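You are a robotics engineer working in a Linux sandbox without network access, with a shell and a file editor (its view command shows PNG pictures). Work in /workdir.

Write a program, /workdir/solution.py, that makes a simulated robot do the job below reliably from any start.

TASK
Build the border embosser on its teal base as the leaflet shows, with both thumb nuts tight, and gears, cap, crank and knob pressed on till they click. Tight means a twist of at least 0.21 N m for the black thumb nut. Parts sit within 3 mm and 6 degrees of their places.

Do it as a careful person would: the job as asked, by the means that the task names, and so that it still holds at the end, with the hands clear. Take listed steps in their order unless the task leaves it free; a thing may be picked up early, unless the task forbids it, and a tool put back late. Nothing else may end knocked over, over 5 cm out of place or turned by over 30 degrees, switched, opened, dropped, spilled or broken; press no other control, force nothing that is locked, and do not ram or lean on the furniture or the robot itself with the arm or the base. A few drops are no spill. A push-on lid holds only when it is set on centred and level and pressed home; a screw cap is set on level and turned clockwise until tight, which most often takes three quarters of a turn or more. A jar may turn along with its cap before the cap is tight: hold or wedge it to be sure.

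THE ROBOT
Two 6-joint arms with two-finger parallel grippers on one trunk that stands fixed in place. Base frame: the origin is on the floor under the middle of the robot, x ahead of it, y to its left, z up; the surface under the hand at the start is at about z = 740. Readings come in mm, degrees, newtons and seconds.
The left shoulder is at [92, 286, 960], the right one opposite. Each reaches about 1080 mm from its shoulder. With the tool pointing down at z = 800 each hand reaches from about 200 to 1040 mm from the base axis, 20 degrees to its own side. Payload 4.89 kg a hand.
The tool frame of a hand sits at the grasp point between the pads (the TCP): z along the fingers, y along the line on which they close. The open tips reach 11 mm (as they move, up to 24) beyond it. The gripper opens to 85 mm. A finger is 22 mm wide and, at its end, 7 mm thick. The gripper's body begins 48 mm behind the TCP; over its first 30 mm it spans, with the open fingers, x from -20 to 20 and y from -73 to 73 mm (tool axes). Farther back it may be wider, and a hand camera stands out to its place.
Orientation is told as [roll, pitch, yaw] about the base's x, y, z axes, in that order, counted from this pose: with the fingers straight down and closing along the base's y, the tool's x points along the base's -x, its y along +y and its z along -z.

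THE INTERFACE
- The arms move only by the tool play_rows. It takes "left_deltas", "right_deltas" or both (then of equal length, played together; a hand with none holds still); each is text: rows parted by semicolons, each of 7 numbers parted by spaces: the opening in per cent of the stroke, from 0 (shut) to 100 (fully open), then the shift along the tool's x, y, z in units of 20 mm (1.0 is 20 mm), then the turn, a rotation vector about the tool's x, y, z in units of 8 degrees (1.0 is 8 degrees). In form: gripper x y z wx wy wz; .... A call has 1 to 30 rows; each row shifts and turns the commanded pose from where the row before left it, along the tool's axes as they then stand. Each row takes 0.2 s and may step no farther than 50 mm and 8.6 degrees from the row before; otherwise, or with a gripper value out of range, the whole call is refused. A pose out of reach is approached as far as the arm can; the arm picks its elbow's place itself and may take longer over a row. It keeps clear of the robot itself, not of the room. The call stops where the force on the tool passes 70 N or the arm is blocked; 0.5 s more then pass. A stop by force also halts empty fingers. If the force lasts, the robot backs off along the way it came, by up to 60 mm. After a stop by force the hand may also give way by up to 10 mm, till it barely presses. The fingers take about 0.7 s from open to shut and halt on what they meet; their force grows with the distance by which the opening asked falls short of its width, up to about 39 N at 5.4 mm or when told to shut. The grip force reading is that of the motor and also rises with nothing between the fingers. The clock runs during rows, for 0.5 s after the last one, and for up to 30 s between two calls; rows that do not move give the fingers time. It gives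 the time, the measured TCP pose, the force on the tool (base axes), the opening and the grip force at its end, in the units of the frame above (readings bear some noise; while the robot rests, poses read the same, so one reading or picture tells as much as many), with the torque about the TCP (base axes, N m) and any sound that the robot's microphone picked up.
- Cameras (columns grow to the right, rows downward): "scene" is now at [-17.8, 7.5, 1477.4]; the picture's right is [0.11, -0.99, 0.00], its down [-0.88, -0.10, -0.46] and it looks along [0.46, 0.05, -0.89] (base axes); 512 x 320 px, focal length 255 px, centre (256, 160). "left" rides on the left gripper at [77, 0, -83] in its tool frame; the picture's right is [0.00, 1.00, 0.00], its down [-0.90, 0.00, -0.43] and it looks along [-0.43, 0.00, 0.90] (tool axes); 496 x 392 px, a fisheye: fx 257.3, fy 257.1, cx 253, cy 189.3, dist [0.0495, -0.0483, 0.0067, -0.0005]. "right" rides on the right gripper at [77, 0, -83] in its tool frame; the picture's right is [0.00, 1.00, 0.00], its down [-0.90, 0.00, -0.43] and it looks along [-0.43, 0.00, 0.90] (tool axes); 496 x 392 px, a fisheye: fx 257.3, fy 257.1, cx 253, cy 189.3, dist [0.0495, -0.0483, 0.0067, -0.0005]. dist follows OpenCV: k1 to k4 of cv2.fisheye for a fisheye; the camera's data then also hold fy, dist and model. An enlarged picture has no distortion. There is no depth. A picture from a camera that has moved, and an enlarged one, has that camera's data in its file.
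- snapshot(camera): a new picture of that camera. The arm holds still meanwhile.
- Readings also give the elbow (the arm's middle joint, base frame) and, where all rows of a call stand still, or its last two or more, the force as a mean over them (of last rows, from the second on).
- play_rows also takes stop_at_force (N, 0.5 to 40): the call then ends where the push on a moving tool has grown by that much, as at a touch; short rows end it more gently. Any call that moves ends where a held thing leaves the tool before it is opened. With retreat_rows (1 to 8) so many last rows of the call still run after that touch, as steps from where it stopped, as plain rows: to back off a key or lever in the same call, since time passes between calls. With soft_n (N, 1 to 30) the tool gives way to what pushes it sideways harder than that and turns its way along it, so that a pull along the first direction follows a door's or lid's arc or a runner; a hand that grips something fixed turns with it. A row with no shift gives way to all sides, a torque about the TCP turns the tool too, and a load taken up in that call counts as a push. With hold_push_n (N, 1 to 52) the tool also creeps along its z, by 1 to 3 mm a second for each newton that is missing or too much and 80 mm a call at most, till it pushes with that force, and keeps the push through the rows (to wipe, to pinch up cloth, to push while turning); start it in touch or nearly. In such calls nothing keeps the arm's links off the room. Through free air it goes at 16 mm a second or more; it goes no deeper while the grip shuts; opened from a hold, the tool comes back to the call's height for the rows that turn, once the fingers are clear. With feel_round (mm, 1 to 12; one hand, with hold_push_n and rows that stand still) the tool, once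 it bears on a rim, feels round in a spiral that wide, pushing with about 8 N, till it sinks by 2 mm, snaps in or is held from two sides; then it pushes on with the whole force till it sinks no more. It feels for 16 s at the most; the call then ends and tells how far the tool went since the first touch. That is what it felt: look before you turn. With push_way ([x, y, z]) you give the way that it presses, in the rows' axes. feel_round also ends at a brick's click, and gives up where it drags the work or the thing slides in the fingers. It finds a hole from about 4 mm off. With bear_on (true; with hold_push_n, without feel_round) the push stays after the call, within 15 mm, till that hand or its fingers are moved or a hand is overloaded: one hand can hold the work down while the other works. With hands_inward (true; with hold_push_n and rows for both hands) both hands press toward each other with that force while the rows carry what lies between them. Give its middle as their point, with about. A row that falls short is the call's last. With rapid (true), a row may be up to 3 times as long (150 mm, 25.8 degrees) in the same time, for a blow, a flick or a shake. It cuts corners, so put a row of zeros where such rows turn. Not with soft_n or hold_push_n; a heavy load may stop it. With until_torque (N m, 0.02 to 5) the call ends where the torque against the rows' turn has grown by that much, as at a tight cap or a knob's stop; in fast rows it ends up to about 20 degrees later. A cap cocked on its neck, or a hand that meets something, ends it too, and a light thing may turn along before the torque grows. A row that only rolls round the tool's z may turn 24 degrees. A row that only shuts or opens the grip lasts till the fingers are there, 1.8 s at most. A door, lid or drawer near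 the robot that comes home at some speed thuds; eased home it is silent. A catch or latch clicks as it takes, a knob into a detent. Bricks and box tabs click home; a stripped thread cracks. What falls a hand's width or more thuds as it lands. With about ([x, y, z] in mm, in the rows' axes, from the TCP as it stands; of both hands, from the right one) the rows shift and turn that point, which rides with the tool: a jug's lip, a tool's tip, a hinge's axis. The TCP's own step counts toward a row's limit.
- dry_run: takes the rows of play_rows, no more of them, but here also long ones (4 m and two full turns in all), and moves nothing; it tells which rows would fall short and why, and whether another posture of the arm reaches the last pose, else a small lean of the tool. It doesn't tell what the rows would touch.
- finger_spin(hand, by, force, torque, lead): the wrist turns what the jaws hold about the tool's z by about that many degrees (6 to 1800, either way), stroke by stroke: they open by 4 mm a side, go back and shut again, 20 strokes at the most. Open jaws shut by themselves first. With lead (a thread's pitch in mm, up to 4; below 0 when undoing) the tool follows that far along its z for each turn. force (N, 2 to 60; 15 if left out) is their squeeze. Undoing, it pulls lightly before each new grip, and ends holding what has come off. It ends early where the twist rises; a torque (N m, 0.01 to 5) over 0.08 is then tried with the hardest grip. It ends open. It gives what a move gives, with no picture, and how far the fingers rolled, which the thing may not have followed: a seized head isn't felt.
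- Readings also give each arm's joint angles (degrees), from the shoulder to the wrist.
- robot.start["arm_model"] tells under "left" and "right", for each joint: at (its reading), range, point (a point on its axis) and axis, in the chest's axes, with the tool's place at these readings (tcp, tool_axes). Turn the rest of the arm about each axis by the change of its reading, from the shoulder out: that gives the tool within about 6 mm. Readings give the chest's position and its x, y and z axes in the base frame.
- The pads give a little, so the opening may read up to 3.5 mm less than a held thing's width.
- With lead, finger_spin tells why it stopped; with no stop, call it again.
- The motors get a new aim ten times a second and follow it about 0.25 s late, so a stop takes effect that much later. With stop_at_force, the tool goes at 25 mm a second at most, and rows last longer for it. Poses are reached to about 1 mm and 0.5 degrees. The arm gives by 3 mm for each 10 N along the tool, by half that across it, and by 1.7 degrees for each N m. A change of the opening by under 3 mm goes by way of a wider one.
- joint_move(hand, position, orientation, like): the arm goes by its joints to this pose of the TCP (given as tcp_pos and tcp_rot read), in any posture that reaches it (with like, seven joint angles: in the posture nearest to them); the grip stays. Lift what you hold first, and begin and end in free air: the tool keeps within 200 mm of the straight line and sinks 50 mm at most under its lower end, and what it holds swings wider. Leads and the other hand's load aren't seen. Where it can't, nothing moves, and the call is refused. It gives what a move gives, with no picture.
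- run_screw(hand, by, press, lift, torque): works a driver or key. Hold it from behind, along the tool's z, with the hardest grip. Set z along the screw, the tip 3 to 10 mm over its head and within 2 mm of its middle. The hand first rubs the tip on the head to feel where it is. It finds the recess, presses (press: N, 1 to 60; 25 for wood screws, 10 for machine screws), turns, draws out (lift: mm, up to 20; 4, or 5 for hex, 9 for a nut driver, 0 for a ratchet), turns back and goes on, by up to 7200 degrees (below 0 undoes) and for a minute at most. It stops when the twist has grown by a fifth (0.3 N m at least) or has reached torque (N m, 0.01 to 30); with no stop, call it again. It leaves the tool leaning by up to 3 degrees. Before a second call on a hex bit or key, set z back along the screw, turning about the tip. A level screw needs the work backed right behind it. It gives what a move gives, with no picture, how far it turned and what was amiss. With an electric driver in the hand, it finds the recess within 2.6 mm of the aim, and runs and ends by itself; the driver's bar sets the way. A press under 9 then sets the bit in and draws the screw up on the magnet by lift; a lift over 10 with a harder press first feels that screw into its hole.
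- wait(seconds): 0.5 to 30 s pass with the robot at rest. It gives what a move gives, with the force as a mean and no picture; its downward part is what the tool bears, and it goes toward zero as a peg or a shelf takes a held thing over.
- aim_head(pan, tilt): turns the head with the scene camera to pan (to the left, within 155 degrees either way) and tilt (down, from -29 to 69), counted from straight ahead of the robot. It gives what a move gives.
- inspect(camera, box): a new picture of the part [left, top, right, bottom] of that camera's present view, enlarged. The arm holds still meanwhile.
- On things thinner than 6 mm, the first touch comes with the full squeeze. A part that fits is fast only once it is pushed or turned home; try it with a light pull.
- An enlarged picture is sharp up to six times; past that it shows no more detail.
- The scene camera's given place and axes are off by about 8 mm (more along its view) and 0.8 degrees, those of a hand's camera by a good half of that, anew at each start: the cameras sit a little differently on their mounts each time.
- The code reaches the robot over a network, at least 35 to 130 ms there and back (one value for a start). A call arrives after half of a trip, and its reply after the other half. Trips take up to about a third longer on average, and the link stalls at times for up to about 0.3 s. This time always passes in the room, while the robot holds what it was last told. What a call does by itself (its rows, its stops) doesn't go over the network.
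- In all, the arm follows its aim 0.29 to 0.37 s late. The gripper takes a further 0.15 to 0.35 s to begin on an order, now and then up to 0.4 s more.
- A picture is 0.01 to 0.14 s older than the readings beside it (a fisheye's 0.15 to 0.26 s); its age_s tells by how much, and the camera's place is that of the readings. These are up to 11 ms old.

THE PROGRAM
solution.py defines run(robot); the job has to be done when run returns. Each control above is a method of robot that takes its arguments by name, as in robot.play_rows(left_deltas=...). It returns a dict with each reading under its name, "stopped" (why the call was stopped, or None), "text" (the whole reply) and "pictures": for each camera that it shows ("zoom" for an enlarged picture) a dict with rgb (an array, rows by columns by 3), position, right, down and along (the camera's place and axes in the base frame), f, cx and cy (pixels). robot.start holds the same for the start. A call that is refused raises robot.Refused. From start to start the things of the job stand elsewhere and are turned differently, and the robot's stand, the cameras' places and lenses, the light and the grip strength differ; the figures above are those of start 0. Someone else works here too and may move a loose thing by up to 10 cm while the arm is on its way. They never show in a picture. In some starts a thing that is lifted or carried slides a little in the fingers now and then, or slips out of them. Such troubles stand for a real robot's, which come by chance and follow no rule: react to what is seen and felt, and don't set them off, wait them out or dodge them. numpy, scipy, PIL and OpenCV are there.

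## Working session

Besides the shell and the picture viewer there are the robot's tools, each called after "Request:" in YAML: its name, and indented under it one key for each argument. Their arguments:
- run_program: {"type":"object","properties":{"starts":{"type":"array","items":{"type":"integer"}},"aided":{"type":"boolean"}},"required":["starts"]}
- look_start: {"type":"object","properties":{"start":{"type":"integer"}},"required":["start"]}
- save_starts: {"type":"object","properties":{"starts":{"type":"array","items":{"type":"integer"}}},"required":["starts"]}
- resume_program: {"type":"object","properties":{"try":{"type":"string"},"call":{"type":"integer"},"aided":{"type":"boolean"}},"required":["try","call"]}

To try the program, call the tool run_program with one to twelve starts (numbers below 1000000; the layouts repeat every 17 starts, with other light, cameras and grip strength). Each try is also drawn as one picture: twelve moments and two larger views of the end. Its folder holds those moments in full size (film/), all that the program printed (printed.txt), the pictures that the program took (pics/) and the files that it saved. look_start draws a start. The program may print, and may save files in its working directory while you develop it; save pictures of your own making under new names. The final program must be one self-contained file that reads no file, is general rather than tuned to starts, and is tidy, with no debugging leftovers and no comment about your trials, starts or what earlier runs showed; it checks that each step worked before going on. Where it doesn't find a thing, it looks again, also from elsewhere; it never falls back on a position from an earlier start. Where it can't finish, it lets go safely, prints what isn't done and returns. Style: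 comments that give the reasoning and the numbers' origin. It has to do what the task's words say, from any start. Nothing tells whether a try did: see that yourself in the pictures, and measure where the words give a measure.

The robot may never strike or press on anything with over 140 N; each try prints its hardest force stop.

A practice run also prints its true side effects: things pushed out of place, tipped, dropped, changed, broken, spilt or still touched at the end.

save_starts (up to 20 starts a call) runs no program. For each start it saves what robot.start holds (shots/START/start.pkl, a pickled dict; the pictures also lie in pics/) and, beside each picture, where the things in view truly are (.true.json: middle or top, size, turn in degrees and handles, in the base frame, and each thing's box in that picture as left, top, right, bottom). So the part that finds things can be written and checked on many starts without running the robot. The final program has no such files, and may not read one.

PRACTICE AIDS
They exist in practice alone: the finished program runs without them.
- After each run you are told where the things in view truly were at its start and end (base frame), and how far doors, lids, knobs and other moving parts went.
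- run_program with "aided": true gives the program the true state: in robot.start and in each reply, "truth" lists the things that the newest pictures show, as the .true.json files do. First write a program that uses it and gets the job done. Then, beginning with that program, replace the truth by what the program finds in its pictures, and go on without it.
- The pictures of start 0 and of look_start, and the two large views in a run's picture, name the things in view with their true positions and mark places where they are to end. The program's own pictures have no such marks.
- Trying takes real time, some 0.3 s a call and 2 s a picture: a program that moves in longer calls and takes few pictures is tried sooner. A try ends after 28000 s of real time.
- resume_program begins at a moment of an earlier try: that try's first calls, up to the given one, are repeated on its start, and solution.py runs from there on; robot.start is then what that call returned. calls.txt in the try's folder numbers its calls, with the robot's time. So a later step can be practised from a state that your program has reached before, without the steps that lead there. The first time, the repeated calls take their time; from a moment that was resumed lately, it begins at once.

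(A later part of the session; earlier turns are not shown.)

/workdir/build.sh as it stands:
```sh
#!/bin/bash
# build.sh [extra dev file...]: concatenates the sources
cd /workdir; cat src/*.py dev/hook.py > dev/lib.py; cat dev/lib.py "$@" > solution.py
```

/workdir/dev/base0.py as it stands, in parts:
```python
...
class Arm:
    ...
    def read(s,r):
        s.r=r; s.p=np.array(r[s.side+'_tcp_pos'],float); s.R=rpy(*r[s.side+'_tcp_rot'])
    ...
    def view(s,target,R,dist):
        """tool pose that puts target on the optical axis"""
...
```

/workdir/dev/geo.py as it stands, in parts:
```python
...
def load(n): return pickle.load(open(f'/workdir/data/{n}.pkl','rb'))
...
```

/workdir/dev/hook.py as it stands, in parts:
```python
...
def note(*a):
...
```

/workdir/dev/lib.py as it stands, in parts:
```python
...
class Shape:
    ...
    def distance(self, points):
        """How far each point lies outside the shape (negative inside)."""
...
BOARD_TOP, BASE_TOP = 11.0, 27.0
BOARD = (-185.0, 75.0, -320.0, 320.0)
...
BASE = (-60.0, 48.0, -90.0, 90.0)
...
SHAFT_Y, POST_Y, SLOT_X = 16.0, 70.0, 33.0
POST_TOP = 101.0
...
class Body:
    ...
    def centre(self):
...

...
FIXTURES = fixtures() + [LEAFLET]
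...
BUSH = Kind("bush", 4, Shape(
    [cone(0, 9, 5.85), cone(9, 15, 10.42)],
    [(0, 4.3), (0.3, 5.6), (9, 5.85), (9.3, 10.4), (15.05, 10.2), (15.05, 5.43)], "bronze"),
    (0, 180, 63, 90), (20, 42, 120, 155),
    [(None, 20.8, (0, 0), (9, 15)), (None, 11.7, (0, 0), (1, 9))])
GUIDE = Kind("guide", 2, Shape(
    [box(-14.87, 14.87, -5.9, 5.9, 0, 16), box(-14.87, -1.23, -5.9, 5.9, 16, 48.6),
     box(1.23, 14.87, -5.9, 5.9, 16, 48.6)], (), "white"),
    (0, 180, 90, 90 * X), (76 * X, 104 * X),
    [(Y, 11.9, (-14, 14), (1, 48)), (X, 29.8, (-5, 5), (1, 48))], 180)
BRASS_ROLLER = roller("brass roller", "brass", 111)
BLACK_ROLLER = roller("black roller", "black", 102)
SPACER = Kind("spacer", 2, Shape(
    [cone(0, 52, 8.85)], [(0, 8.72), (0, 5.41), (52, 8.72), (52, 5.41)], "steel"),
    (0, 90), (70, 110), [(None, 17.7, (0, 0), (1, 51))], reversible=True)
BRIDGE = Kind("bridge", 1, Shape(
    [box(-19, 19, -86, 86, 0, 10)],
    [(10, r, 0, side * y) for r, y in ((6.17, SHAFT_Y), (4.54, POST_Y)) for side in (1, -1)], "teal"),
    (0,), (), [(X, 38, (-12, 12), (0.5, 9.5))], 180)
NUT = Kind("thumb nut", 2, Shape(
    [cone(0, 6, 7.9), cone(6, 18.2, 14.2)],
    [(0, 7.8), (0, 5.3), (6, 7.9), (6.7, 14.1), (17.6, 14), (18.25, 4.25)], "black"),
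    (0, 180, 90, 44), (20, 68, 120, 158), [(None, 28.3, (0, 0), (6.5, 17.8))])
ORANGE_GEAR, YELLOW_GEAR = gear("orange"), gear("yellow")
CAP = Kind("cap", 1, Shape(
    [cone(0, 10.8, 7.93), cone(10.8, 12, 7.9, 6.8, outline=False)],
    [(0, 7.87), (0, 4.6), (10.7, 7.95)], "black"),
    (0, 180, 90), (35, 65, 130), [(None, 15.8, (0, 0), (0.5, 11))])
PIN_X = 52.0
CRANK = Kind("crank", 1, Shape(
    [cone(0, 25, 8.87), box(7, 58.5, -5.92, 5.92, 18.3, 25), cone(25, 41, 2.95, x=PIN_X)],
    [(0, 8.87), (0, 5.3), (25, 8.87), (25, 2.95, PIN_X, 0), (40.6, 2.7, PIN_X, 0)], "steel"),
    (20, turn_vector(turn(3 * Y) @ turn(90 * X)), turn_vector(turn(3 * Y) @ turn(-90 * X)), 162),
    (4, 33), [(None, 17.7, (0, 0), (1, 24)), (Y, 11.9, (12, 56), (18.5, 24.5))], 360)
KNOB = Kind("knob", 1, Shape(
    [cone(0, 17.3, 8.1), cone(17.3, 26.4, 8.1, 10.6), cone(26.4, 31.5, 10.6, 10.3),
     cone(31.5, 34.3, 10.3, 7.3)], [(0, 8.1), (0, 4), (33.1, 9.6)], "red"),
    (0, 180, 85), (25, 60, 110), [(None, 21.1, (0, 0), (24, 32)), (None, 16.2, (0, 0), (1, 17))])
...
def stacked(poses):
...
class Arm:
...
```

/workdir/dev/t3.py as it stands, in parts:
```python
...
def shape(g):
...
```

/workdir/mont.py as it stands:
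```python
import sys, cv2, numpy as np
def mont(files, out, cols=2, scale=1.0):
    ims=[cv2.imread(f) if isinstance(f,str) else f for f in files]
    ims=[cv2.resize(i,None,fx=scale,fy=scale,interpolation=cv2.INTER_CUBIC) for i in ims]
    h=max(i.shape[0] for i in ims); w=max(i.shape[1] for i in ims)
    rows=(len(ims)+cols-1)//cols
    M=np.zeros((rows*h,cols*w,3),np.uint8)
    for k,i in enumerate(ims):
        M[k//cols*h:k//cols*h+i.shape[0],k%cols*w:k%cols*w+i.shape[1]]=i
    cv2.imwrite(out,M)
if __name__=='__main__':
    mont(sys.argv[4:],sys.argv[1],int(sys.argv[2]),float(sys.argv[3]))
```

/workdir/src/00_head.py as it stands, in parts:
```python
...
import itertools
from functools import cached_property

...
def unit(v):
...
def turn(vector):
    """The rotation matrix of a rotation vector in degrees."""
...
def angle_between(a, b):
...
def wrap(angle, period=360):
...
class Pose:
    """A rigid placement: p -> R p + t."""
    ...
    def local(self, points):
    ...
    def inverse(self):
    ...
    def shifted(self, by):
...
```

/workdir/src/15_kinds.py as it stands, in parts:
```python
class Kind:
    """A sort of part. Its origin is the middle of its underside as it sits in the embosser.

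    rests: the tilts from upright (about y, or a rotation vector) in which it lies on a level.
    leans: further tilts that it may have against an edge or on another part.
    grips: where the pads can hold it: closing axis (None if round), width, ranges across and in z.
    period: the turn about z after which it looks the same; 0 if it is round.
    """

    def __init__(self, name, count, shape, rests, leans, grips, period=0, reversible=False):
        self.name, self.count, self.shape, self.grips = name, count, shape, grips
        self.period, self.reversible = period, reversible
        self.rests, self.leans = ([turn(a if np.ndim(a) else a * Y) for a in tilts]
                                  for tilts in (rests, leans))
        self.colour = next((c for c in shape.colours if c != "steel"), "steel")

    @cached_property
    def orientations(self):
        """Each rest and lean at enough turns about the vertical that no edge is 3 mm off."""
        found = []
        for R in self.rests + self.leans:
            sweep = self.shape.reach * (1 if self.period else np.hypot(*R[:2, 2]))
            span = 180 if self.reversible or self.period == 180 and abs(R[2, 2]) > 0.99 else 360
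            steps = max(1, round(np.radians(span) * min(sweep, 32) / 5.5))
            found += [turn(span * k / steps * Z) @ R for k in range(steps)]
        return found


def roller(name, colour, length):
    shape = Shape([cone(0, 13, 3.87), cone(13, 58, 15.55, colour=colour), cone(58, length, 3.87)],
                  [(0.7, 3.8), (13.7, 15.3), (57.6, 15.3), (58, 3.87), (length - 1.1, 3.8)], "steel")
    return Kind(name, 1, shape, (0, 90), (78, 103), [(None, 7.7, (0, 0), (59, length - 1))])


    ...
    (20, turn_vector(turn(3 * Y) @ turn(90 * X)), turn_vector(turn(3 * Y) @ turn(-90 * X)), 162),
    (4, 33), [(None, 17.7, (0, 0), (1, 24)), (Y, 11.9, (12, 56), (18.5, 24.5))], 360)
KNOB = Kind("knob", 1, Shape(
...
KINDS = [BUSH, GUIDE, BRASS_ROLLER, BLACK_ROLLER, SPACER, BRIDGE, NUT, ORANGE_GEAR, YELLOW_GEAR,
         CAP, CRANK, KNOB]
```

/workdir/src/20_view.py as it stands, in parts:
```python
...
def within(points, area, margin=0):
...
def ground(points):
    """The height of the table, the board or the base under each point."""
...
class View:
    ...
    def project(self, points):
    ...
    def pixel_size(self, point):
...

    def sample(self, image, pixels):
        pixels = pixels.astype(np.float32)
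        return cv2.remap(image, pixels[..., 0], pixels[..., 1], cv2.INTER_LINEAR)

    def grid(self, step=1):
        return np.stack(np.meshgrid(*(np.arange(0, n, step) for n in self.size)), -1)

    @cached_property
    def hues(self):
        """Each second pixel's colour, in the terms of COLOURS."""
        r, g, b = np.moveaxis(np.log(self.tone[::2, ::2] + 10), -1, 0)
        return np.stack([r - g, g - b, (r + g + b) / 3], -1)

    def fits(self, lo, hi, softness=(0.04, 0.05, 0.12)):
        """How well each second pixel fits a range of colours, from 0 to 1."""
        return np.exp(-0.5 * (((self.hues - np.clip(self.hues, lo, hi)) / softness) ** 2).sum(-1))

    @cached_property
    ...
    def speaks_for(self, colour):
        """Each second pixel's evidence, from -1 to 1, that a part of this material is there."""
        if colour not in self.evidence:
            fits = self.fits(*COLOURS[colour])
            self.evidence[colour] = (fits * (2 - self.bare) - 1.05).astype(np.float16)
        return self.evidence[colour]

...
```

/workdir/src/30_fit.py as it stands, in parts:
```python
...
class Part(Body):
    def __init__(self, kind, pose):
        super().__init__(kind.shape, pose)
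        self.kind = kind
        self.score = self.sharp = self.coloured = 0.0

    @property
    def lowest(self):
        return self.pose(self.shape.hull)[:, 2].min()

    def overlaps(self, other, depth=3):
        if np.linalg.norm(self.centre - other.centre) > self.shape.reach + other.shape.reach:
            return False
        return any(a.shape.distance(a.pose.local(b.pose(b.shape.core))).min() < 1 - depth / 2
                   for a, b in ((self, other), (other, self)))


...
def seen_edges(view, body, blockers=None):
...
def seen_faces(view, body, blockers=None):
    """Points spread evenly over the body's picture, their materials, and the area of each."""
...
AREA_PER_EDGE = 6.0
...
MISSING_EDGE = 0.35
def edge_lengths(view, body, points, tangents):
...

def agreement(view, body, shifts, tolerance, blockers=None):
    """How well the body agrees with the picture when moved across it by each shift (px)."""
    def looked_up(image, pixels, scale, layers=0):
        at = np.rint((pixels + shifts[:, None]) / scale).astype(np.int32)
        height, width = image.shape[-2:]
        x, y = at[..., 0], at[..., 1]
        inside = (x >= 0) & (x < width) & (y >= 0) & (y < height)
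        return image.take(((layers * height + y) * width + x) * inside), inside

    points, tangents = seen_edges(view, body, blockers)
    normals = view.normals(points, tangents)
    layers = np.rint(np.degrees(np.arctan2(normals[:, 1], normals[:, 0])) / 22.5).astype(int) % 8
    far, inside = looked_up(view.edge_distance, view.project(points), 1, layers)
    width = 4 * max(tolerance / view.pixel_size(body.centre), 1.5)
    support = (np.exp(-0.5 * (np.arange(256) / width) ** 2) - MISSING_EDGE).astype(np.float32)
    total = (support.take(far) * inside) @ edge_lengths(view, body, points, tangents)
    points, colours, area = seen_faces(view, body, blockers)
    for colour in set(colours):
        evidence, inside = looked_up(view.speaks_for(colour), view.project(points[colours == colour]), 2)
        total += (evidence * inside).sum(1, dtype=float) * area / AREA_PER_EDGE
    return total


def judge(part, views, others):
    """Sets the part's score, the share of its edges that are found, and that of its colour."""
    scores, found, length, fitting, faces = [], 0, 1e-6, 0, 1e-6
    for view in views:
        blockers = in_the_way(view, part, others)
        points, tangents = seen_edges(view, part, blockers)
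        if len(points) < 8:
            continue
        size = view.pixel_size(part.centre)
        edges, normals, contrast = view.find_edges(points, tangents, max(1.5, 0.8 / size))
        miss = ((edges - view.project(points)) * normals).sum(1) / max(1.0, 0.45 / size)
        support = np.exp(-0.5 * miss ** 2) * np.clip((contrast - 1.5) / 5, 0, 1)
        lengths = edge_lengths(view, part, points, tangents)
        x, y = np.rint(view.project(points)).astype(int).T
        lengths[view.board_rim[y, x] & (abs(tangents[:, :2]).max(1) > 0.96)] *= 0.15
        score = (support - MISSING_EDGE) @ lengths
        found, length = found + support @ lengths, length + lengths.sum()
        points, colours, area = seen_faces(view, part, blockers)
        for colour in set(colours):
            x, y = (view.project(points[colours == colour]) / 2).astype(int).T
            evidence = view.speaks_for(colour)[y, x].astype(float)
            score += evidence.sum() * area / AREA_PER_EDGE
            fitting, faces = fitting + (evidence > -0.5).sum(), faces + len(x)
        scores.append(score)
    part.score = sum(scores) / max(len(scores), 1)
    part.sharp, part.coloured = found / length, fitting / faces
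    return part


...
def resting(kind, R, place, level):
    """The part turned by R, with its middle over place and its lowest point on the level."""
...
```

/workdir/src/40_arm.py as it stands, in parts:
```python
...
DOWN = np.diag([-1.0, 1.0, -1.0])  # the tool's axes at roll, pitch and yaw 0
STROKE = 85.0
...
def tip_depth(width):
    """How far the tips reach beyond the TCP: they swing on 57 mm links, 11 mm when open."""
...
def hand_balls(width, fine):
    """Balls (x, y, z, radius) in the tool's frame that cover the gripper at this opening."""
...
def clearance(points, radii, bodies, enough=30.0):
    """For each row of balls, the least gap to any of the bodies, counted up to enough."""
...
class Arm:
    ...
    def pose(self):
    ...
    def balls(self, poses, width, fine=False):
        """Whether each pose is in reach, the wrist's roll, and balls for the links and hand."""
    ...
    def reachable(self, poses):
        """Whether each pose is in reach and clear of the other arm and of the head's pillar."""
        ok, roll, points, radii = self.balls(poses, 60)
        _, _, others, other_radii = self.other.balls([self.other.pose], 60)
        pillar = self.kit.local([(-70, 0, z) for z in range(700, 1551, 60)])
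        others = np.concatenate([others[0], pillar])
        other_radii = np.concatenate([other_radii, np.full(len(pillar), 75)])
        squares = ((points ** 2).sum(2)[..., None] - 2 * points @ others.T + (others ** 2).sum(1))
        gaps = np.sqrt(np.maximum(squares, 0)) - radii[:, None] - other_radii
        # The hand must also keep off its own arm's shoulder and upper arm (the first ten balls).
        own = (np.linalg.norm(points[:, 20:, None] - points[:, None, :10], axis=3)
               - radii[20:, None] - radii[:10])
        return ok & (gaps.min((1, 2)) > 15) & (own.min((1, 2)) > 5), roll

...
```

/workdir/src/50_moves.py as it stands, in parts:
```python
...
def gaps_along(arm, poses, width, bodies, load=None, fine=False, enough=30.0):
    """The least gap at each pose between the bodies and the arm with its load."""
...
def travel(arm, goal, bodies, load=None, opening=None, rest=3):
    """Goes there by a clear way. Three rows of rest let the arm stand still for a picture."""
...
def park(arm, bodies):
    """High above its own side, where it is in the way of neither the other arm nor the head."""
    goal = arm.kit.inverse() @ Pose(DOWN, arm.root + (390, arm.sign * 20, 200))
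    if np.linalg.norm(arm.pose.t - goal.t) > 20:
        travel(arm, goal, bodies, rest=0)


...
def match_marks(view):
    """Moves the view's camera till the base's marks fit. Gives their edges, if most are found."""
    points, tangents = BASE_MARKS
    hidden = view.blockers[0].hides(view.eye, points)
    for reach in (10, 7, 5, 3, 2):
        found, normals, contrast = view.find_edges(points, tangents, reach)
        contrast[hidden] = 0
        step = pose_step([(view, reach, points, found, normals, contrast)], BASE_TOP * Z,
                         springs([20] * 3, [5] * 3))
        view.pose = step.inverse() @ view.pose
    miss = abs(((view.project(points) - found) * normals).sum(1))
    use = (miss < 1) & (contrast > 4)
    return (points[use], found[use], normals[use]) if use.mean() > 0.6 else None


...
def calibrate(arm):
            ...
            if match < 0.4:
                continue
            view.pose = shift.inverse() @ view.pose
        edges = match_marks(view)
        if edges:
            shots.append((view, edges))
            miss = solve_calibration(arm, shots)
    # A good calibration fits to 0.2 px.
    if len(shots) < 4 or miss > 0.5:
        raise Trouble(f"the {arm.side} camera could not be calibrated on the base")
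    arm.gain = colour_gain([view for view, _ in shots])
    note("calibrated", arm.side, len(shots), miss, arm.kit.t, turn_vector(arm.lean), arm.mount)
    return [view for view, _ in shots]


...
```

```bash
cd /workdir && python - <<'E'
import re
def sub(path, a, b):
    s=open(path).read(); assert s.count(a)==1,(path,a,s.count(a)); open(path,'w').write(s.replace(a,b))
# faster look-ups, shared with the calibration
s=open('src/30_fit.py').read()
i=s.index('def agreement('); j=s.index('def judge(')
s=s[:i]+'''def looked_up(image, pixels, shifts, layers=0):
    """The image's values at the pixels, for each shift."""
    height, width = image.shape[-2:]
    at, by = (np.rint(p).astype(np.intp) @ (1, width) for p in (pixels, shifts))
    return image.take(at + layers * height * width + by[:, None], mode="clip")


def edge_support(view, points, tangents, shifts, tolerance):
    """For each shift and point, from 0 to 1: is there an edge that runs the same way?"""
    normals = view.normals(points, tangents)
    layers = np.rint(np.degrees(np.arctan2(normals[:, 1], normals[:, 0])) / 22.5).astype(int) % 8
    far = looked_up(view.edge_distance, view.project(points), shifts, layers)
    return cv2.LUT(far, np.exp(-0.5 * (np.arange(256, dtype=np.float32) / (4 * tolerance)) ** 2))


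def agreement(view, body, shifts, tolerance, blockers=None):
    """How well the body agrees with the picture when moved across it by each shift (px)."""
    points, tangents = seen_edges(view, body, blockers)
    total = np.zeros(len(shifts))
    if len(points):
        support = edge_support(view, points, tangents, shifts,
                               float(max(tolerance / view.pixel_size(body.centre), 1.5)))
        total += (support - MISSING_EDGE) @ edge_lengths(view, body, points, tangents).astype(np.float32)
    points, colours, area = seen_faces(view, body, blockers)
    for colour in set(colours):
        evidence = looked_up(view.speaks_for(colour), view.project(points[colours == colour]) / 2, shifts / 2)
        total += evidence.sum(1) * area / AREA_PER_EDGE
    return total


def square_of_shifts(reach, step):
    steps = np.arange(-(reach // step), reach // step + 1) * step
    return np.stack(np.meshgrid(steps, steps), -1).reshape(-1, 2)


'''+s[j:]
open('src/30_fit.py','w').write(s)
sub('src/20_view.py','.astype(np.float16)','.astype(np.float32)')
sub('src/50_moves.py','''    for reach in (10, 7, 5, 3, 2):
''','''    shifts = square_of_shifts(50, 2)
    shift = shifts[edge_support(view, points[~hidden], tangents[~hidden], shifts, 4.0).sum(1).argmax()]
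    view.pose = view.pose.shifted(view.pose.R[:, :2] @ -shift * view.pixel_size(BASE_TOP * Z))
    for reach in (10, 7, 5, 3, 2):
''')
sub('src/50_moves.py','''    if len(shots) < 4 or miss > 0.5:''','''    turns = [wrap(view.raw.yaw - shots[0][0].raw.yaw) for view, _ in shots]
    if len(shots) < 4 or miss > 0.5 or np.ptp(turns) < 70:''')
sub('src/50_moves.py','''    goal = arm.kit.inverse() @ Pose(DOWN, arm.root + (390, arm.sign * 20, 200))
    if np.linalg.norm(arm.pose.t - goal.t) > 20:
        travel(arm, goal, bodies, rest=0)''','''    if np.linalg.norm(arm.pose.t - arm.home.t) > 20:
        travel(arm, arm.home, bodies, rest=0)''')
sub('src/50_moves.py','''    """High above its own side, where it is in the way of neither the other arm nor the head."""
''','')
sub('src/40_arm.py','''    @property
    def width(self):''','''    @property
    def home(self):
        """Where it waits while the other arm works: high above its own side."""
        return self.kit.inverse() @ Pose(DOWN, self.root + (390, self.sign * 20, 200))

    @property
    def width(self):''')
sub('src/40_arm.py','self.other.balls([self.other.pose], 60)','self.other.balls([self.other.home], 60)')
sub('src/15_kinds.py','''(Y, 11.9, (12, 56), (18.5, 24.5))], 360)''','''(Y, 11.9, (12, 56), (18.5, 24.5)),
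              (X, 67.4, (-5, 5), (18.5, 24.5), 24.8)], 360)''')
sub('src/15_kinds.py','''width, ranges across and in z.
''','''width, ranges across and in z,
        and, if it is off the axis, the middle between the pads.
''')
sub('src/15_kinds.py','''[(None, 7.7, (0, 0), (59, length - 1))])''','''
                [(None, 7.7, (0, 0), (59, length - 1)), (None, 31.1, (0, 0), (14, 57))])''')
E
cat > src/60_grasps.py <<'E'
# ---------------------------------------------------------------------------------------------
# Choosing grasps
# ---------------------------------------------------------------------------------------------

class Grasp:
    """The tool's pose in a part's frame. slant: its angle to the part's axis; cost: how poorly
    it holds."""

    def __init__(self, tool, width, slant, cost):
        self.tool, self.width, self.slant, self.cost = tool, width, slant, cost


def spread(lo, hi, step):
    return np.linspace(lo, hi, 1 + int(np.ceil((hi - lo) / step)))


@cache
def grasps(kind):
    """The ways to hold a part, best first. The longer the line on which it meets the pads, the
    less it can swivel between them."""
    found = {}
    for closing, width, across, heights, *middle in kind.grips:
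        sideways = Y if closing is X else X
        origin = sum(middle) * X
        face, spots = (np.array([origin + a * sideways + z * Z for a in spread(*across, wide)
                                 for z in spread(*heights, high)])
                       for wide, high in ((2, 1), (14, max(3, np.ptp(heights) / 6))))
        if closing is not None:
            ways = [closing, -closing]
        else:
            ways = [turn(a * Z) @ Y for a in (range(0, 360, 30) if kind.period else [0])]
        hand, reach = hand_balls(width + 1.4, True), tip_depth(width)
        for way, slant in itertools.product(ways, range(-165, 181, 15)):
            R = turn(slant * way) @ np.column_stack([np.cross(Z, way), way, -Z])
            for spot, depth, off in itertools.product(spots, (0.5, 3, 7), (0, -4, 4) if slant else (0,)):
                tool = Pose(R, spot + R @ (off, 0, depth - reach))
                x, _, z = tool.local(face).T
                under = face[(abs(x) < 10) & (z < reach - 0.4) & (z > reach - 36)]
                length = np.linalg.norm(np.ptp(under, axis=0)) if len(under) else 0
                if length < 2.9:
                    continue
                lever = np.linalg.norm((under.mean(0) - kind.balance)[:2])
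                cost = 6 / min(length, 24) + 0.03 * lever + 0.03 * abs(off)
                found.setdefault((width, slant, *way, *np.round(tool.t / 1.5)),
                                 (Grasp(tool, width, abs(slant), cost), hand))
    return sorted((grasp for grasp, hand in found.values()
                   if (kind.shape.distance(grasp.tool(hand[:, :3])) - hand[:, 3]).min() > 0.25),
                  key=lambda grasp: grasp.cost)


def alike(kind, pose):
    """The poses in which the part fills the same room."""
    R = pose.R
    if not kind.period and 3 < pose.tilt < 177:
        level = unit(np.cross(Z, pose.axis))
        R = np.column_stack([np.cross(level, pose.axis), level, pose.axis])
    poses = [Pose(R @ turn(a * Z), pose.t) for a in range(0, 360, kind.period or 15)]
    if kind.reversible:
        poses += [p @ Pose(turn(180 * Y), kind.shape.height * Z) for p in poses]
    return poses


def backed(tool, by):
    return tool.shifted(-by * tool.axis)


def steepness(tool):
    """The tool's angle from straight down."""
    return angle_between(tool.axis, -Z)


LEVELS = FIXTURES[:3]
HOVER = 70.0  # from this far back the hand camera has the grasp in the middle of its picture


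def stance_costs(arm, tools, width, play, bodies, rise):
    """What it costs to have the hand at each of these poses, where it comes or goes along its
    fingers, open by play on each side, and plumb by rise while shut. Infinite if it cannot."""
    costs = np.array([(steepness(tool) / 40) ** 2 for tool in tools])
    # The two fingers must reach equally far down.
    costs += [4 * abs(tool.R[2, 1]) for tool in tools]
    costs[costs > 3.5] = np.inf
    open_way = [lambda t, by=by: backed(t, by) for by in (0, 8, 20, 40, HOVER)]
    shut_way = [lambda t, by=by: t.shifted(by * Z) for by in spread(0, rise, 20)]
    for group, least, weight in ((LEVELS, 0.5, 0.6), ([b for b in bodies if b not in LEVELS], 0.8, 2.5)):
        live = np.flatnonzero(np.isfinite(costs))
        if not len(live):
            return costs
        gaps = np.min([gaps_along(arm, [move(tools[k]) for k in live for move in way], opening,
                                  group, fine=True, enough=12).reshape(len(live), -1).min(1)
                       for way, opening in ((open_way, width + 2 * play), (shut_way, width))], 0)
        costs[live] += np.where(gaps < least, np.inf, weight / np.maximum(gaps, least))
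    live = np.flatnonzero(np.isfinite(costs))
    if len(live):
        ok, roll = arm.reachable([move(tools[k]) for k in live
                                  for move in (open_way[0], open_way[-1], shut_way[-1])])
        costs[live] += np.where(ok.reshape(-1, 3).all(1), 0.4 * (roll[::3] / 120) ** 2, np.inf)
    return costs


class Plan:
    """An arm takes the part at start (one of its alike poses), and sets it down at end."""

    def __init__(self, arm, part, grasp, start, play, end, cost):
        self.arm, self.part, self.grasp = arm, part, grasp
        self.start, self.play, self.end, self.cost = start, play, end, cost


RELEASE_PLAY = 3.0


def plan_move(arm, part, ends, bodies, rise=20, slant=180, limit=np.inf):
    """The cheapest plan to bring the part to one of the ends, or None."""
    starts, best, tried = alike(part.kind, part.pose), None, 0
    downs = [np.array([pose.R[2] for pose in poses]) for poses in (starts, ends)]
    options = []
    for grasp in grasps(part.kind):
        if grasp.slant <= slant:
            least = [((np.degrees(np.arccos(np.clip(-down @ grasp.tool.axis, -1, 1))) / 40) ** 2
                      + 4 * abs(down @ grasp.tool.R[:, 1])).min() for down in downs]
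            if max(least) <= 3.5:
                options.append((grasp.cost + sum(least), grasp))
    for least, grasp in sorted(options, key=lambda option: option[0]):
        # Once there is a plan, a dozen more tries are enough; gaps always cost 0.5 or more.
        tried += best is not None
        if least + 0.5 > limit or tried > 12:
            break
        takes = []
        for play, narrow in ((5, 0), (2.5, 0.7)):
            if grasp.width + 2 * play <= STROKE and min(takes, default=(np.inf,))[0] > least + 0.7:
                costs = stance_costs(arm, [p @ grasp.tool for p in starts], grasp.width, play, bodies, 20)
                takes.append((costs.min() + narrow, costs.argmin(), play))
        cost, k, play = min(takes)
        if cost + grasp.cost < limit:
            costs = stance_costs(arm, [p @ grasp.tool for p in ends], grasp.width, RELEASE_PLAY, bodies, rise)
            cost += grasp.cost + costs.min()
            if cost < limit:
                best, limit = Plan(arm, part, grasp, starts[k], play, ends[costs.argmin()], cost), cost
    return best


def free_spots(arm, near, bodies, count=4):
    """Roomy places on the arm's half of the board, or on the table, not far from near."""
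    spots = np.array([(x, arm.sign * y, 0.0) for x in range(-150, 51, 20) for y in range(60, 461, 20)])
    spots[:, 2] = ground(spots)
    spots = spots[(within(spots, BOARD, 30) | ~within(spots, BOARD, -45)) & ~within(spots, BASE, -45)]
    room = clearance((spots + 8 * Z)[:, None], 0, [b for b in bodies if b not in LEVELS], 70)
    worth = np.where(room > 25, room - 0.05 * np.linalg.norm(spots - near, axis=1), -np.inf)
    chosen = []
    while len(chosen) < count and np.isfinite(worth.max()):
        chosen.append(spots[worth.argmax()])
        worth[np.linalg.norm(spots - chosen[-1], axis=1) < 70] = -np.inf
    return chosen


def plan_set_down(arm, part, rest, bodies):
    """The cheapest plan to lay the part on a free spot in this rest, or None."""
    kind = part.kind
    spins = (0, 180) if kind.period != 360 and abs(rest[2, 2]) < 0.99 else (0,)
    for spot in free_spots(arm, part.centre, bodies):
        ends = [resting(kind, turn(yaw * Z) @ rest @ turn(spin * Z), spot, spot[2] + 0.5).pose
                for yaw in range(0, 360, 30) for spin in spins]
        plan = plan_move(arm, part, ends, bodies)
        if plan:
            return plan
    return None


E
python - <<'E'
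def sub(path, a, b):
    s=open(path).read(); assert s.count(a)==1,(path,a,s.count(a)); open(path,'w').write(s.replace(a,b))
sub('/workdir/src/00_head.py','import cached_property','import cache, cached_property')
sub('/workdir/src/15_kinds.py','''
    @cached_property
    def orientations''','''        volumes = np.where(shape.round, np.pi * shape.r ** 2, 4 * shape.half[:, :2].prod(1)) * shape.half[:, 2]
        self.balance = volumes @ shape.mid / volumes.sum()

    @cached_property
    def orientations''')
E
./build.sh; python --version; cat > dev/t19.py <<'E'
from geo import *
for k in KINDS:
    t=time.process_time(); g=grasps(k); print(k.name,len(g),round(time.process_time()-t,1),[(x.width,round(x.tool.t[2]-tip_depth(x.width),1),round(x.cost,2)) for x in g if x.slant==0][:8])
E
OMP_NUM_THREADS=1 python dev/t19.py
```

```text
Python 3.13.15
bush 576 0.1 [(20.8, np.float64(8.5), np.float64(1.0)), (20.8, np.float64(6.0), np.float64(1.0)), (20.8, np.float64(2.0), np.float64(1.0)), (20.8, np.float64(5.0), np.float64(1.0)), (20.8, np.float64(8.0), np.float64(1.0)), (20.8, np.float64(11.5), np.float64(2.0))]
guide 11990 1.5 [(11.9, np.float64(8.3), np.float64(0.25)), (11.9, np.float64(16.2), np.float64(0.25)), (11.9, np.float64(13.7), np.float64(0.25)), (11.9, np.float64(9.7), np.float64(0.25)), (11.9, np.float64(24.0), np.float64(0.25)), (11.9, np.float64(21.5), np.float64(0.25)), (11.9, np.float64(17.5), np.float64(0.25)), (11.9, np.float64(29.3), np.float64(0.25))]
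brass roller 1965 0.3 [(7.7, np.float64(58.5), np.float64(0.25)), (7.7, np.float64(67.0), np.float64(0.25)), (7.7, np.float64(64.5), np.float64(0.25)), (7.7, np.float64(60.5), np.float64(0.25)), (7.7, np.float64(75.5), np.float64(0.25)), (7.7, np.float64(73.0), np.float64(0.25)), (7.7, np.float64(69.0), np.float64(0.25)), (7.7, np.float64(84.0), np.float64(0.25))]
black roller 1949 0.3 [(7.7, np.float64(58.5), np.float64(0.25)), (7.7, np.float64(65.5), np.float64(0.25)), (7.7, np.float64(63.0), np.float64(0.25)), (7.7, np.float64(72.5), np.float64(0.25)), (7.7, np.float64(70.0), np.float64(0.25)), (7.7, np.float64(73.0), np.float64(0.25)), (7.7, np.float64(77.0), np.float64(0.26)), (7.7, np.float64(79.5), np.float64(0.29))]
spacer 1244 0.1 [(17.7, np.float64(0.5), np.float64(0.25)), (17.7, np.float64(-2.0), np.float64(0.25)), (17.7, np.float64(-6.0), np.float64(0.25)), (17.7, np.float64(8.8), np.float64(0.25)), (17.7, np.float64(6.3), np.float64(0.25)), (17.7, np.float64(2.3), np.float64(0.25)), (17.7, np.float64(17.2), np.float64(0.25)), (17.7, np.float64(14.7), np.float64(0.25))]
bridge 3204 0.3 [(38, np.float64(0.0), np.float64(0.33)), (38, np.float64(-2.5), np.float64(0.33)), (38, np.float64(-6.5), np.float64(0.33)), (38, np.float64(0.0), np.float64(0.33)), (38, np.float64(-2.5), np.float64(0.33)), (38, np.float64(-6.5), np.float64(0.33)), (38, np.float64(3.0), np.float64(0.35)), (38, np.float64(3.0), np.float64(0.35))]
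thumb nut 760 0.1 [(28.3, np.float64(6.0), np.float64(0.53)), (28.3, np.float64(3.5), np.float64(0.53)), (28.3, np.float64(-0.5), np.float64(0.53)), (28.3, np.float64(2.3), np.float64(0.53)), (28.3, np.float64(5.1), np.float64(0.53)), (28.3, np.float64(8.0), np.float64(0.64)), (28.3, np.float64(8.8), np.float64(0.71)), (28.3, np.float64(10.8), np.float64(0.91))]
orange gear 525 0.1 [(34.6, np.float64(1.5), np.float64(1.0)), (34.6, np.float64(-1.0), np.float64(1.0)), (34.6, np.float64(-5.0), np.float64(1.0)), (34.6, np.float64(-2.0), np.float64(1.0)), (34.6, np.float64(2.0), np.float64(1.2)), (17.6, np.float64(12.5), np.float64(2.0)), (34.6, np.float64(4.5), np.float64(2.0))]
yellow gear 525 0.1 [(34.6, np.float64(1.5), np.float64(1.0)), (34.6, np.float64(-1.0), np.float64(1.0)), (34.6, np.float64(-5.0), np.float64(1.0)), (34.6, np.float64(-2.0), np.float64(1.0)), (34.6, np.float64(2.0), np.float64(1.2)), (17.6, np.float64(12.5), np.float64(2.0)), (34.6, np.float64(4.5), np.float64(2.0))]
cap 782 0.1 [(15.8, np.float64(0.0), np.float64(0.57)), (15.8, np.float64(-2.5), np.float64(0.57)), (15.8, np.float64(-6.5), np.float64(0.57)), (15.8, np.float64(-1.2), np.float64(0.57)), (15.8, np.float64(1.4), np.float64(0.7)), (15.8, np.float64(2.6), np.float64(0.79)), (15.8, np.float64(4.0), np.float64(1.05)), (15.8, np.float64(5.2), np.float64(1.26))]
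crank 11894 2.1 [(11.9, np.float64(18.0), np.float64(0.57)), (11.9, np.float64(15.5), np.float64(0.57)), (11.9, np.float64(11.5), np.float64(0.57)), (11.9, np.float64(18.0), np.float64(0.57)), (11.9, np.float64(15.5), np.float64(0.57)), (11.9, np.float64(11.5), np.float64(0.57)), (11.9, np.float64(21.0), np.float64(0.58)), (11.9, np.float64(21.0), np.float64(0.58))]
knob 1049 0.2 [(21.1, np.float64(23.5), np.float64(0.75)), (21.1, np.float64(21.0), np.float64(0.75)), (21.1, np.float64(17.0), np.float64(0.75)), (21.1, np.float64(19.7), np.float64(0.75)), (21.1, np.float64(22.3), np.float64(0.75)), (21.1, np.float64(26.2), np.float64(1.2)), (21.1, np.float64(26.3), np.float64(1.2))]
```

```bash
cd /workdir && python - <<'E'
s=open('src/60_grasps.py').read()
i=s.index('                found.setdefault('); j=s.index('def alike(')
s=s[:i]+'''                key = (width, slant, *way, *np.round(tool.t / 2.5))
                if ((key not in found or cost < found[key].cost)
                        and (kind.shape.distance(tool(hand[:, :3])) - hand[:, 3]).min() > 0.25):
                    found[key] = Grasp(tool, width, abs(slant), cost)
    return list(found.values())


'''+s[j:]
s=s.replace('''    """The ways to hold a part, best first. The longer the line on which it meets the pads, the
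    less it can swivel between them."""''','''    """The ways to hold a part. The longer the line on which it meets the pads, the less it can
    swivel between them."""''')
i=s.index('def steepness('); j=s.index('def free_spots(')
s=s[:i]+'''LEVELS = FIXTURES[:3]
HOVER = 70.0  # from this far back the hand camera has the grasp in the middle of its picture
RELEASE_PLAY = 3.0


def gap_costs(gaps, least, weight):
    return np.where(gaps < least, np.inf, weight / np.maximum(gaps, least))


def first_costs(options, poses, play, bodies):
    """For each grasp and pose of the part, what the tool's tilt and the room at its tips cost."""
    R, t = stacked([grasp.tool for grasp in options])
    turns, places = stacked(poses)
    up = np.einsum("pi,gij->gpj", turns[:, 2], R)
    # The tool should point down, and its two fingers should reach equally far down.
    costs = (np.degrees(np.arccos(np.clip(-up[..., 2], -1, 1))) / 40) ** 2 + 4 * abs(up[..., 1])
    costs[costs > 3.5] = np.inf
    g, p = np.nonzero(np.isfinite(costs))
    if len(g):
        widths = np.array([grasp.width for grasp in options])
        tips = np.stack([np.stack([x + 0 * widths, side * (widths / 2 + play + 3.5), tip_depth(widths) - 4], 1)
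                         for x in (-7, 7) for side in (1, -1)], 1)
        tips = np.einsum("gij,gkj->gki", R, tips) + t[:, None]
        tips = np.einsum("nij,nkj->nki", turns[p], tips[g]) + places[p, None]
        costs[g, p] += gap_costs(clearance(tips, 3.5, bodies, 12), 0.7, 1.0)
    return costs


def hand_costs(arm, tools, costs, width, play, bodies, rise):
    """Adds what it costs to have the whole hand at these poses, where it comes or goes along its
    fingers, open by play on each side, and plumb by rise while shut. Infinite if it cannot."""
    costs = costs.copy()
    open_way = [lambda t, by=by: backed(t, by) for by in (0, 8, 20, 40, HOVER)]
    shut_way = [lambda t, by=by: t.shifted(by * Z) for by in spread(0, rise, 20)]
    live = np.flatnonzero(np.isfinite(costs))
    ok, roll = arm.reachable([move(tools[k]) for k in live
                              for move in (open_way[0], open_way[-1], shut_way[-1])])
    costs[live] += np.where(ok.reshape(-1, 3).all(1), 0.4 * (roll[::3] / 120) ** 2, np.inf)
    for group, least, weight in ((LEVELS, 0.5, 0.2), ([b for b in bodies if b not in LEVELS], 0.8, 2.5)):
        live = np.flatnonzero(np.isfinite(costs))
        if len(live):
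            gaps = np.min([gaps_along(arm, [move(tools[k]) for k in live for move in way], opening,
                                      group, fine=True, enough=12).reshape(len(live), -1).min(1)
                           for way, opening in ((open_way, width + 2 * play), (shut_way, width))], 0)
            costs[live] += gap_costs(gaps, least, weight)
    return costs


class Plan:
    """An arm takes the part at start (one of its alike poses), and sets it down at end."""

    def __init__(self, arm, part, grasp, start, play, end, cost):
        self.arm, self.part, self.grasp = arm, part, grasp
        self.start, self.play, self.end, self.cost = start, play, end, cost


def plan_move(arm, part, options, ends, bodies, rise=20):
    """The cheapest plan to bring the part to one of the ends with one of the grasps, or None."""
    starts, best = alike(part.kind, part.pose), None
    giving = first_costs(options, ends, RELEASE_PLAY, bodies)
    # The wider the fingers open round the part, the less a wrong guess of its place matters.
    for play, narrow in ((5, 0), (2.5, 0.7)):
        taking = first_costs(options, starts, play, bodies) + narrow
        least = taking.min(1) + giving.min(1) + [grasp.cost for grasp in options]
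        tries = 60
        for k in np.argsort(least):
            tries -= 10 if best else 1
            if least[k] + 0.45 >= (best.cost if best else np.inf) or tries < 0:
                break
            grasp = options[k]
            take = hand_costs(arm, [p @ grasp.tool for p in starts], taking[k], grasp.width, play, bodies, 20)
            if np.isfinite(take.min()):
                give = hand_costs(arm, [p @ grasp.tool for p in ends], giving[k], grasp.width,
                                  RELEASE_PLAY, bodies, rise)
                cost = grasp.cost + take.min() + give.min()
                if cost < (best.cost if best else np.inf):
                    best = Plan(arm, part, grasp, starts[take.argmin()], play, ends[give.argmin()], cost)
    return best


'''+s[j:]
s=s.replace('plan_move(arm, part, ends, bodies)','plan_move(arm, part, grasps(kind), ends, bodies)')
open('src/60_grasps.py','w').write(s)
E
cat > src/65_seats.py <<'E'
# ---------------------------------------------------------------------------------------------
# The leaflet
# ---------------------------------------------------------------------------------------------

class Seat:
    """Where a part belongs. entry: from how far above that it can touch what it goes on or in.
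    width: of the grip by which it is put there, if that matters. slant: the most that the hand
    may lean then."""

    def __init__(self, name, kind, place, entry, yaw=0, width=None, slant=0):
        self.name, self.kind, self.entry = name, kind, entry
        self.pose, self.width, self.slant = Pose(turn(yaw * Z), place), width, slant

    @property
    def ends(self):
        return [pose for pose in alike(self.kind, self.pose) if pose.tilt < 90]

    @property
    def grasps(self):
        return [g for g in grasps(self.kind) if g.slant <= self.slant and self.width in (None, g.width)]


# The heights follow from the parts' sizes: a bush's flange adds 6, a drum 45, a spacer 52, the
# bridge 10, a gear 16, the crank's hub 25. The shafts then end at 131 (brass) and 122 (black).
SEATS = [
    Seat("left bush in the base", BUSH, (0, SHAFT_Y, 18), 9),
    Seat("right bush in the base", BUSH, (0, -SHAFT_Y, 18), 9),
    Seat("far guide", GUIDE, (SLOT_X, 0, 11), 16, yaw=90),
    Seat("near guide", GUIDE, (-SLOT_X, 0, 11), 16, yaw=90),
    Seat("brass roller", BRASS_ROLLER, (0, SHAFT_Y, 20), 13, slant=60),
    Seat("black roller", BLACK_ROLLER, (0, -SHAFT_Y, 20), 13, slant=60),
    Seat("left spacer", SPACER, (0, POST_Y, 27), POST_TOP - 27),
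    Seat("right spacer", SPACER, (0, -POST_Y, 27), POST_TOP - 27),
    Seat("bridge", BRIDGE, (0, 0, 79), 131 - 79),
    Seat("left bush in the bridge", BUSH, (0, SHAFT_Y, 80), 131 - 80),
    Seat("right bush in the bridge", BUSH, (0, -SHAFT_Y, 80), 122 - 80),
    Seat("left thumb nut", NUT, (0, POST_Y, 89), POST_TOP - 89),
    Seat("right thumb nut", NUT, (0, -POST_Y, 89), POST_TOP - 89),
    Seat("orange gear", ORANGE_GEAR, (0, SHAFT_Y, 95), 131 - 95, width=17.6),
    Seat("yellow gear", YELLOW_GEAR, (0, -SHAFT_Y, 95), 122 - 95, width=17.6),
    Seat("cap", CAP, (0, -SHAFT_Y, 111), 122 - 111),
    Seat("crank", CRANK, (0, SHAFT_Y, 111), 131 - 111, yaw=-90, width=17.7),
    Seat("knob", KNOB, (0, SHAFT_Y - PIN_X, 136), 16)]


E
./build.sh; cat > dev/t20.py <<'E'
"""plan all seats offline on the detected parts"""
from geo import *
class R: pass
def arms_of(n,D):
    r=R(); r.start=pickle.load(open(f'shots/{n%17}/start.pkl','rb'))
    arms=[Arm(r,'left'),Arm(r,'right')]; arms[0].other,arms[1].other=arms[1],arms[0]
    for a in arms: kR,kt,a.lean,a.mount,a.bias=D[a.side]; a.kit=Pose(kR,kt)
    return arms
if __name__=='__main__':
  for n in map(int,sys.argv[1:]):
    D=load(n); arms=arms_of(n,D); t0=time.process_time()
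    loose=[Part(KINDS[i],Pose(R_,t)) for i,R_,t in pickle.load(open(f'data/{n}_parts.pkl','rb'))]+[Part(BRIDGE,Pose(None,(-130,0,19)))]; built=[]; out=[]
    for s in SEATS:
        c=[p for p in loose if p.kind is s.kind]
        if not c: out.append(f'{s.name}:NONE'); continue
        bodies=lambda p:FIXTURES+[q for q in loose+built if q is not p]
        plans=[pl for p in c for a in arms for pl in [plan_move(a,p,s.grasps,s.ends,bodies(p),s.entry+6)] if pl]
        if not plans:
            plans=[pl for p in c for a in arms for pl in [plan_set_down(a,p,p.kind.rests[0],bodies(p))] if pl]
            if not plans: out.append(f'{s.name}:STUCK {[(p.centre.round(),round(p.pose.tilt)) for p in c]}'); loose.remove(c[0])
            else: pl=min(plans,key=lambda p:p.cost); out.append(f'{s.kind.name}:regrasp t{pl.part.pose.tilt:.0f} s{pl.grasp.slant} c{pl.cost:.1f}'); loose.remove(pl.part)
        else:
            pl=min(plans,key=lambda p:p.cost); loose.remove(pl.part)
            if pl.cost>3 or len(sys.argv)==2: out.append(f'{s.kind.name} {pl.arm.side[0]} t{pl.part.pose.tilt:.0f} w{pl.grasp.width} z{pl.grasp.tool.t[2]-tip_depth(pl.grasp.width):.1f} s{pl.grasp.slant} p{pl.play} c{pl.cost:.1f}')
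        built.append(Part(s.kind,s.pose))
    print(n,f'{time.process_time()-t0:.0f}s',' | '.join(out),flush=True)
E
export OMP_NUM_THREADS=1; python dev/t20.py 17;  python dev/t20.py 18 19 20 22 23 24 25 26 28 29 31 32 33
```

```text
17 40s bush r t0 w20.8 z11.5 s0 p5 c3.0 | bush r t0 w20.8 z11.5 s0 p5 c3.0 | guide l t0 w11.9 z29.3 s0 p5 c1.1 | guide l t0 w11.9 z29.3 s0 p5 c1.1 | brass roller r t0 w7.7 z58.5 s0 p5 c0.9 | black roller:STUCK [(array([104.,  85.,  15.]), 90)] | spacer r t0 w17.7 z25.5 s0 p5 c1.3 | spacer r t0 w17.7 z27.3 s0 p5 c1.3 | bridge r t0 w38 z9.0 s0 p5 c1.1 | bush l t0 w20.8 z11.5 s0 p5 c3.9 | bush l t0 w20.8 z11.5 s0 p5 c4.0 | thumb nut:regrasp t0 s15 c2.0 | right thumb nut:STUCK [(array([  88., -179.,   14.]), 90)] | orange gear r t0 w17.6 z12.5 s0 p5 c3.1 | yellow gear r t0 w17.6 z12.5 s0 p5 c3.2 | cap r t0 w15.8 z5.2 s0 p5 c2.5 | crank r t5 w17.7 z8.2 s0 p5 c2.3 | knob r t3 w21.1 z23.5 s0 p5 c1.5
18 19s bush l t0 w20.8 z11.5 s0 p5 c3.0 | bush r t5 w20.8 z11.5 s0 p5 c3.1 | bush l t0 w20.8 z11.5 s0 p5 c4.0 | bush r t7 w20.8 z11.5 s0 p5 c4.7 | orange gear l t0 w17.6 z12.5 s0 p5 c3.1 | yellow gear l t0 w17.6 z12.5 s0 p5 c3.1 | crank l t10 w17.7 z19.7 s0 p5 c4.3
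19 11s bush l t0 w20.8 z11.5 s0 p5 c3.2 | guide:regrasp t90 s45 c3.8 | spacer:regrasp t79 s45 c3.2 | bush r t0 w20.8 z11.5 s0 p5 c4.0 | bush r t0 w20.8 z11.5 s0 p5 c4.1 | orange gear r t0 w17.6 z12.5 s0 p5 c3.1 | yellow gear l t0 w17.6 z12.5 s0 p5 c3.1
20 14s bush l t0 w20.8 z11.5 s0 p5 c3.1 | bush l t8 w20.8 z11.5 s0 p5 c4.3 | right bush in the bridge:STUCK [(array([-195.,  200.,   10.]), 90)] | orange gear r t0 w17.6 z12.5 s0 p5 c3.1 | yellow gear:regrasp t0 s15 c2.9
22 12s bush l t0 w20.8 z11.5 s0 p5 c3.0 | black roller r t90 w7.7 z77.8 s45 p5 c5.0 | spacer:regrasp t90 s45 c4.5 | bush l t0 w20.8 z11.5 s0 p5 c4.0 | bush l t0 w20.8 z11.5 s0 p5 c5.2 | thumb nut:regrasp t0 s15 c2.3 | orange gear l t0 w17.6 z12.5 s0 p5 c3.1 | yellow gear l t0 w17.6 z12.5 s0 p5 c3.1 | cap r t0 w15.8 z5.2 s0 p5 c3.2 | crank:STUCK [(array([-202.,  -78.,    8.]), 90)]
23 13s bush l t0 w20.8 z11.5 s0 p5 c3.0 | black roller r t90 w7.7 z77.8 s45 p5 c3.6 | spacer:regrasp t0 s15 c1.2 | bush r t0 w20.8 z11.5 s0 p5 c4.1 | bush l t8 w20.8 z11.5 s0 p5 c4.5 | orange gear r t40 w17.6 z12.5 s0 p5 c4.1 | yellow gear l t0 w17.6 z12.5 s0 p5 c3.3 | crank r t32 w17.7 z12.0 s0 p5 c3.8
24 16s bush l t0 w20.8 z11.5 s0 p5 c3.1 | near guide:STUCK [(array([-224.,  -28.,    6.]), 90)] | bush l t0 w20.8 z11.5 s0 p5 c3.9 | right bush in the bridge:STUCK [(array([ 85., 266.,   7.]), 180)] | right thumb nut:STUCK [(array([-203.,  189.,   14.]), 90)] | orange gear r t0 w17.6 z12.5 s0 p5 c3.1 | yellow gear r t0 w17.6 z12.5 s0 p5 c3.1
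25 12s bush l t0 w20.8 z11.5 s0 p5 c3.1 | guide:regrasp t90 s45 c3.9 | spacer:regrasp t90 s45 c4.2 | bush l t0 w20.8 z11.5 s0 p5 c4.1 | bush l t0 w20.8 z11.5 s0 p5 c4.2 | orange gear l t27 w17.6 z12.5 s0 p5 c3.6 | yellow gear r t0 w17.6 z12.5 s0 p5 c3.2
26 29s bush l t0 w20.8 z11.5 s0 p5 c3.1 | spacer:regrasp t90 s45 c6.3 | right spacer:STUCK [(array([100., 170.,  18.]), 66)] | bush r t0 w20.8 z11.5 s0 p5 c3.9 | bush r t0 w20.8 z11.5 s0 p5 c4.1 | orange gear l t0 w17.6 z12.5 s0 p5 c3.1 | yellow gear l t0 w17.6 z12.5 s0 p5 c3.1
28 18s bush r t0 w20.8 z11.5 s0 p5 c3.1 | near guide:STUCK [(array([-227., -227.,   24.]), 1)] | spacer:regrasp t90 s45 c4.1 | bush r t0 w20.8 z11.5 s0 p5 c4.0 | right bush in the bridge:STUCK [(array([  84., -131.,    9.]), 73)] | orange gear r t0 w17.6 z12.5 s0 p5 c3.1 | yellow gear:regrasp t40 s15 c3.2 | cap:STUCK [(array([-223.,  -37.,    6.]), 180)]
29 15s bush r t0 w20.8 z11.5 s0 p5 c3.1 | near guide:STUCK [(array([-217.,  170.,   24.]), 0)] | bush l t0 w20.8 z11.5 s0 p5 c3.9 | right bush in the bridge:STUCK [(array([-226.,   42.,    7.]), 180)] | thumb nut:regrasp t90 s45 c4.7 | orange gear r t0 w17.6 z12.5 s0 p5 c3.1 | yellow gear l t0 w17.6 z12.5 s0 p5 c3.2 | knob:regrasp t0 s15 c1.8
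31 19s bush l t0 w20.8 z11.5 s0 p5 c3.1 | bush l t0 w20.8 z11.5 s0 p5 c4.0 | right bush in the bridge:STUCK [(array([-215., -110.,    7.]), 180)] | orange gear:regrasp t26 s15 c2.9 | yellow gear l t0 w17.6 z12.5 s0 p5 c3.1 | knob:STUCK [(array([93., 49., 11.]), 86)]
32 15s bush r t0 w20.8 z11.5 s0 p5 c3.1 | black roller r t90 w7.7 z77.8 s45 p5 c4.9 | bush l t0 w20.8 z11.5 s0 p5 c4.2 | bush l t10 w20.8 z11.5 s0 p5 c4.4 | orange gear l t0 w17.6 z12.5 s0 p5 c3.2 | yellow gear r t0 w17.6 z12.5 s0 p5 c3.1 | cap:regrasp t0 s15 c2.6 | crank r t20 w17.7 z19.7 s0 p5 c4.4
33 13s bush r t0 w20.8 z11.5 s0 p5 c3.1 | spacer:regrasp t69 s45 c4.8 | bush l t0 w20.8 z11.5 s0 p5 c4.4 | bush l t0 w20.8 z11.5 s0 p5 c4.7 | orange gear r t0 w17.6 z12.5 s0 p5 c3.1 | yellow gear l t0 w17.6 z12.5 s0 p5 c3.1 | crank:STUCK [(array([-141., -239.,   19.]), 90)]
```

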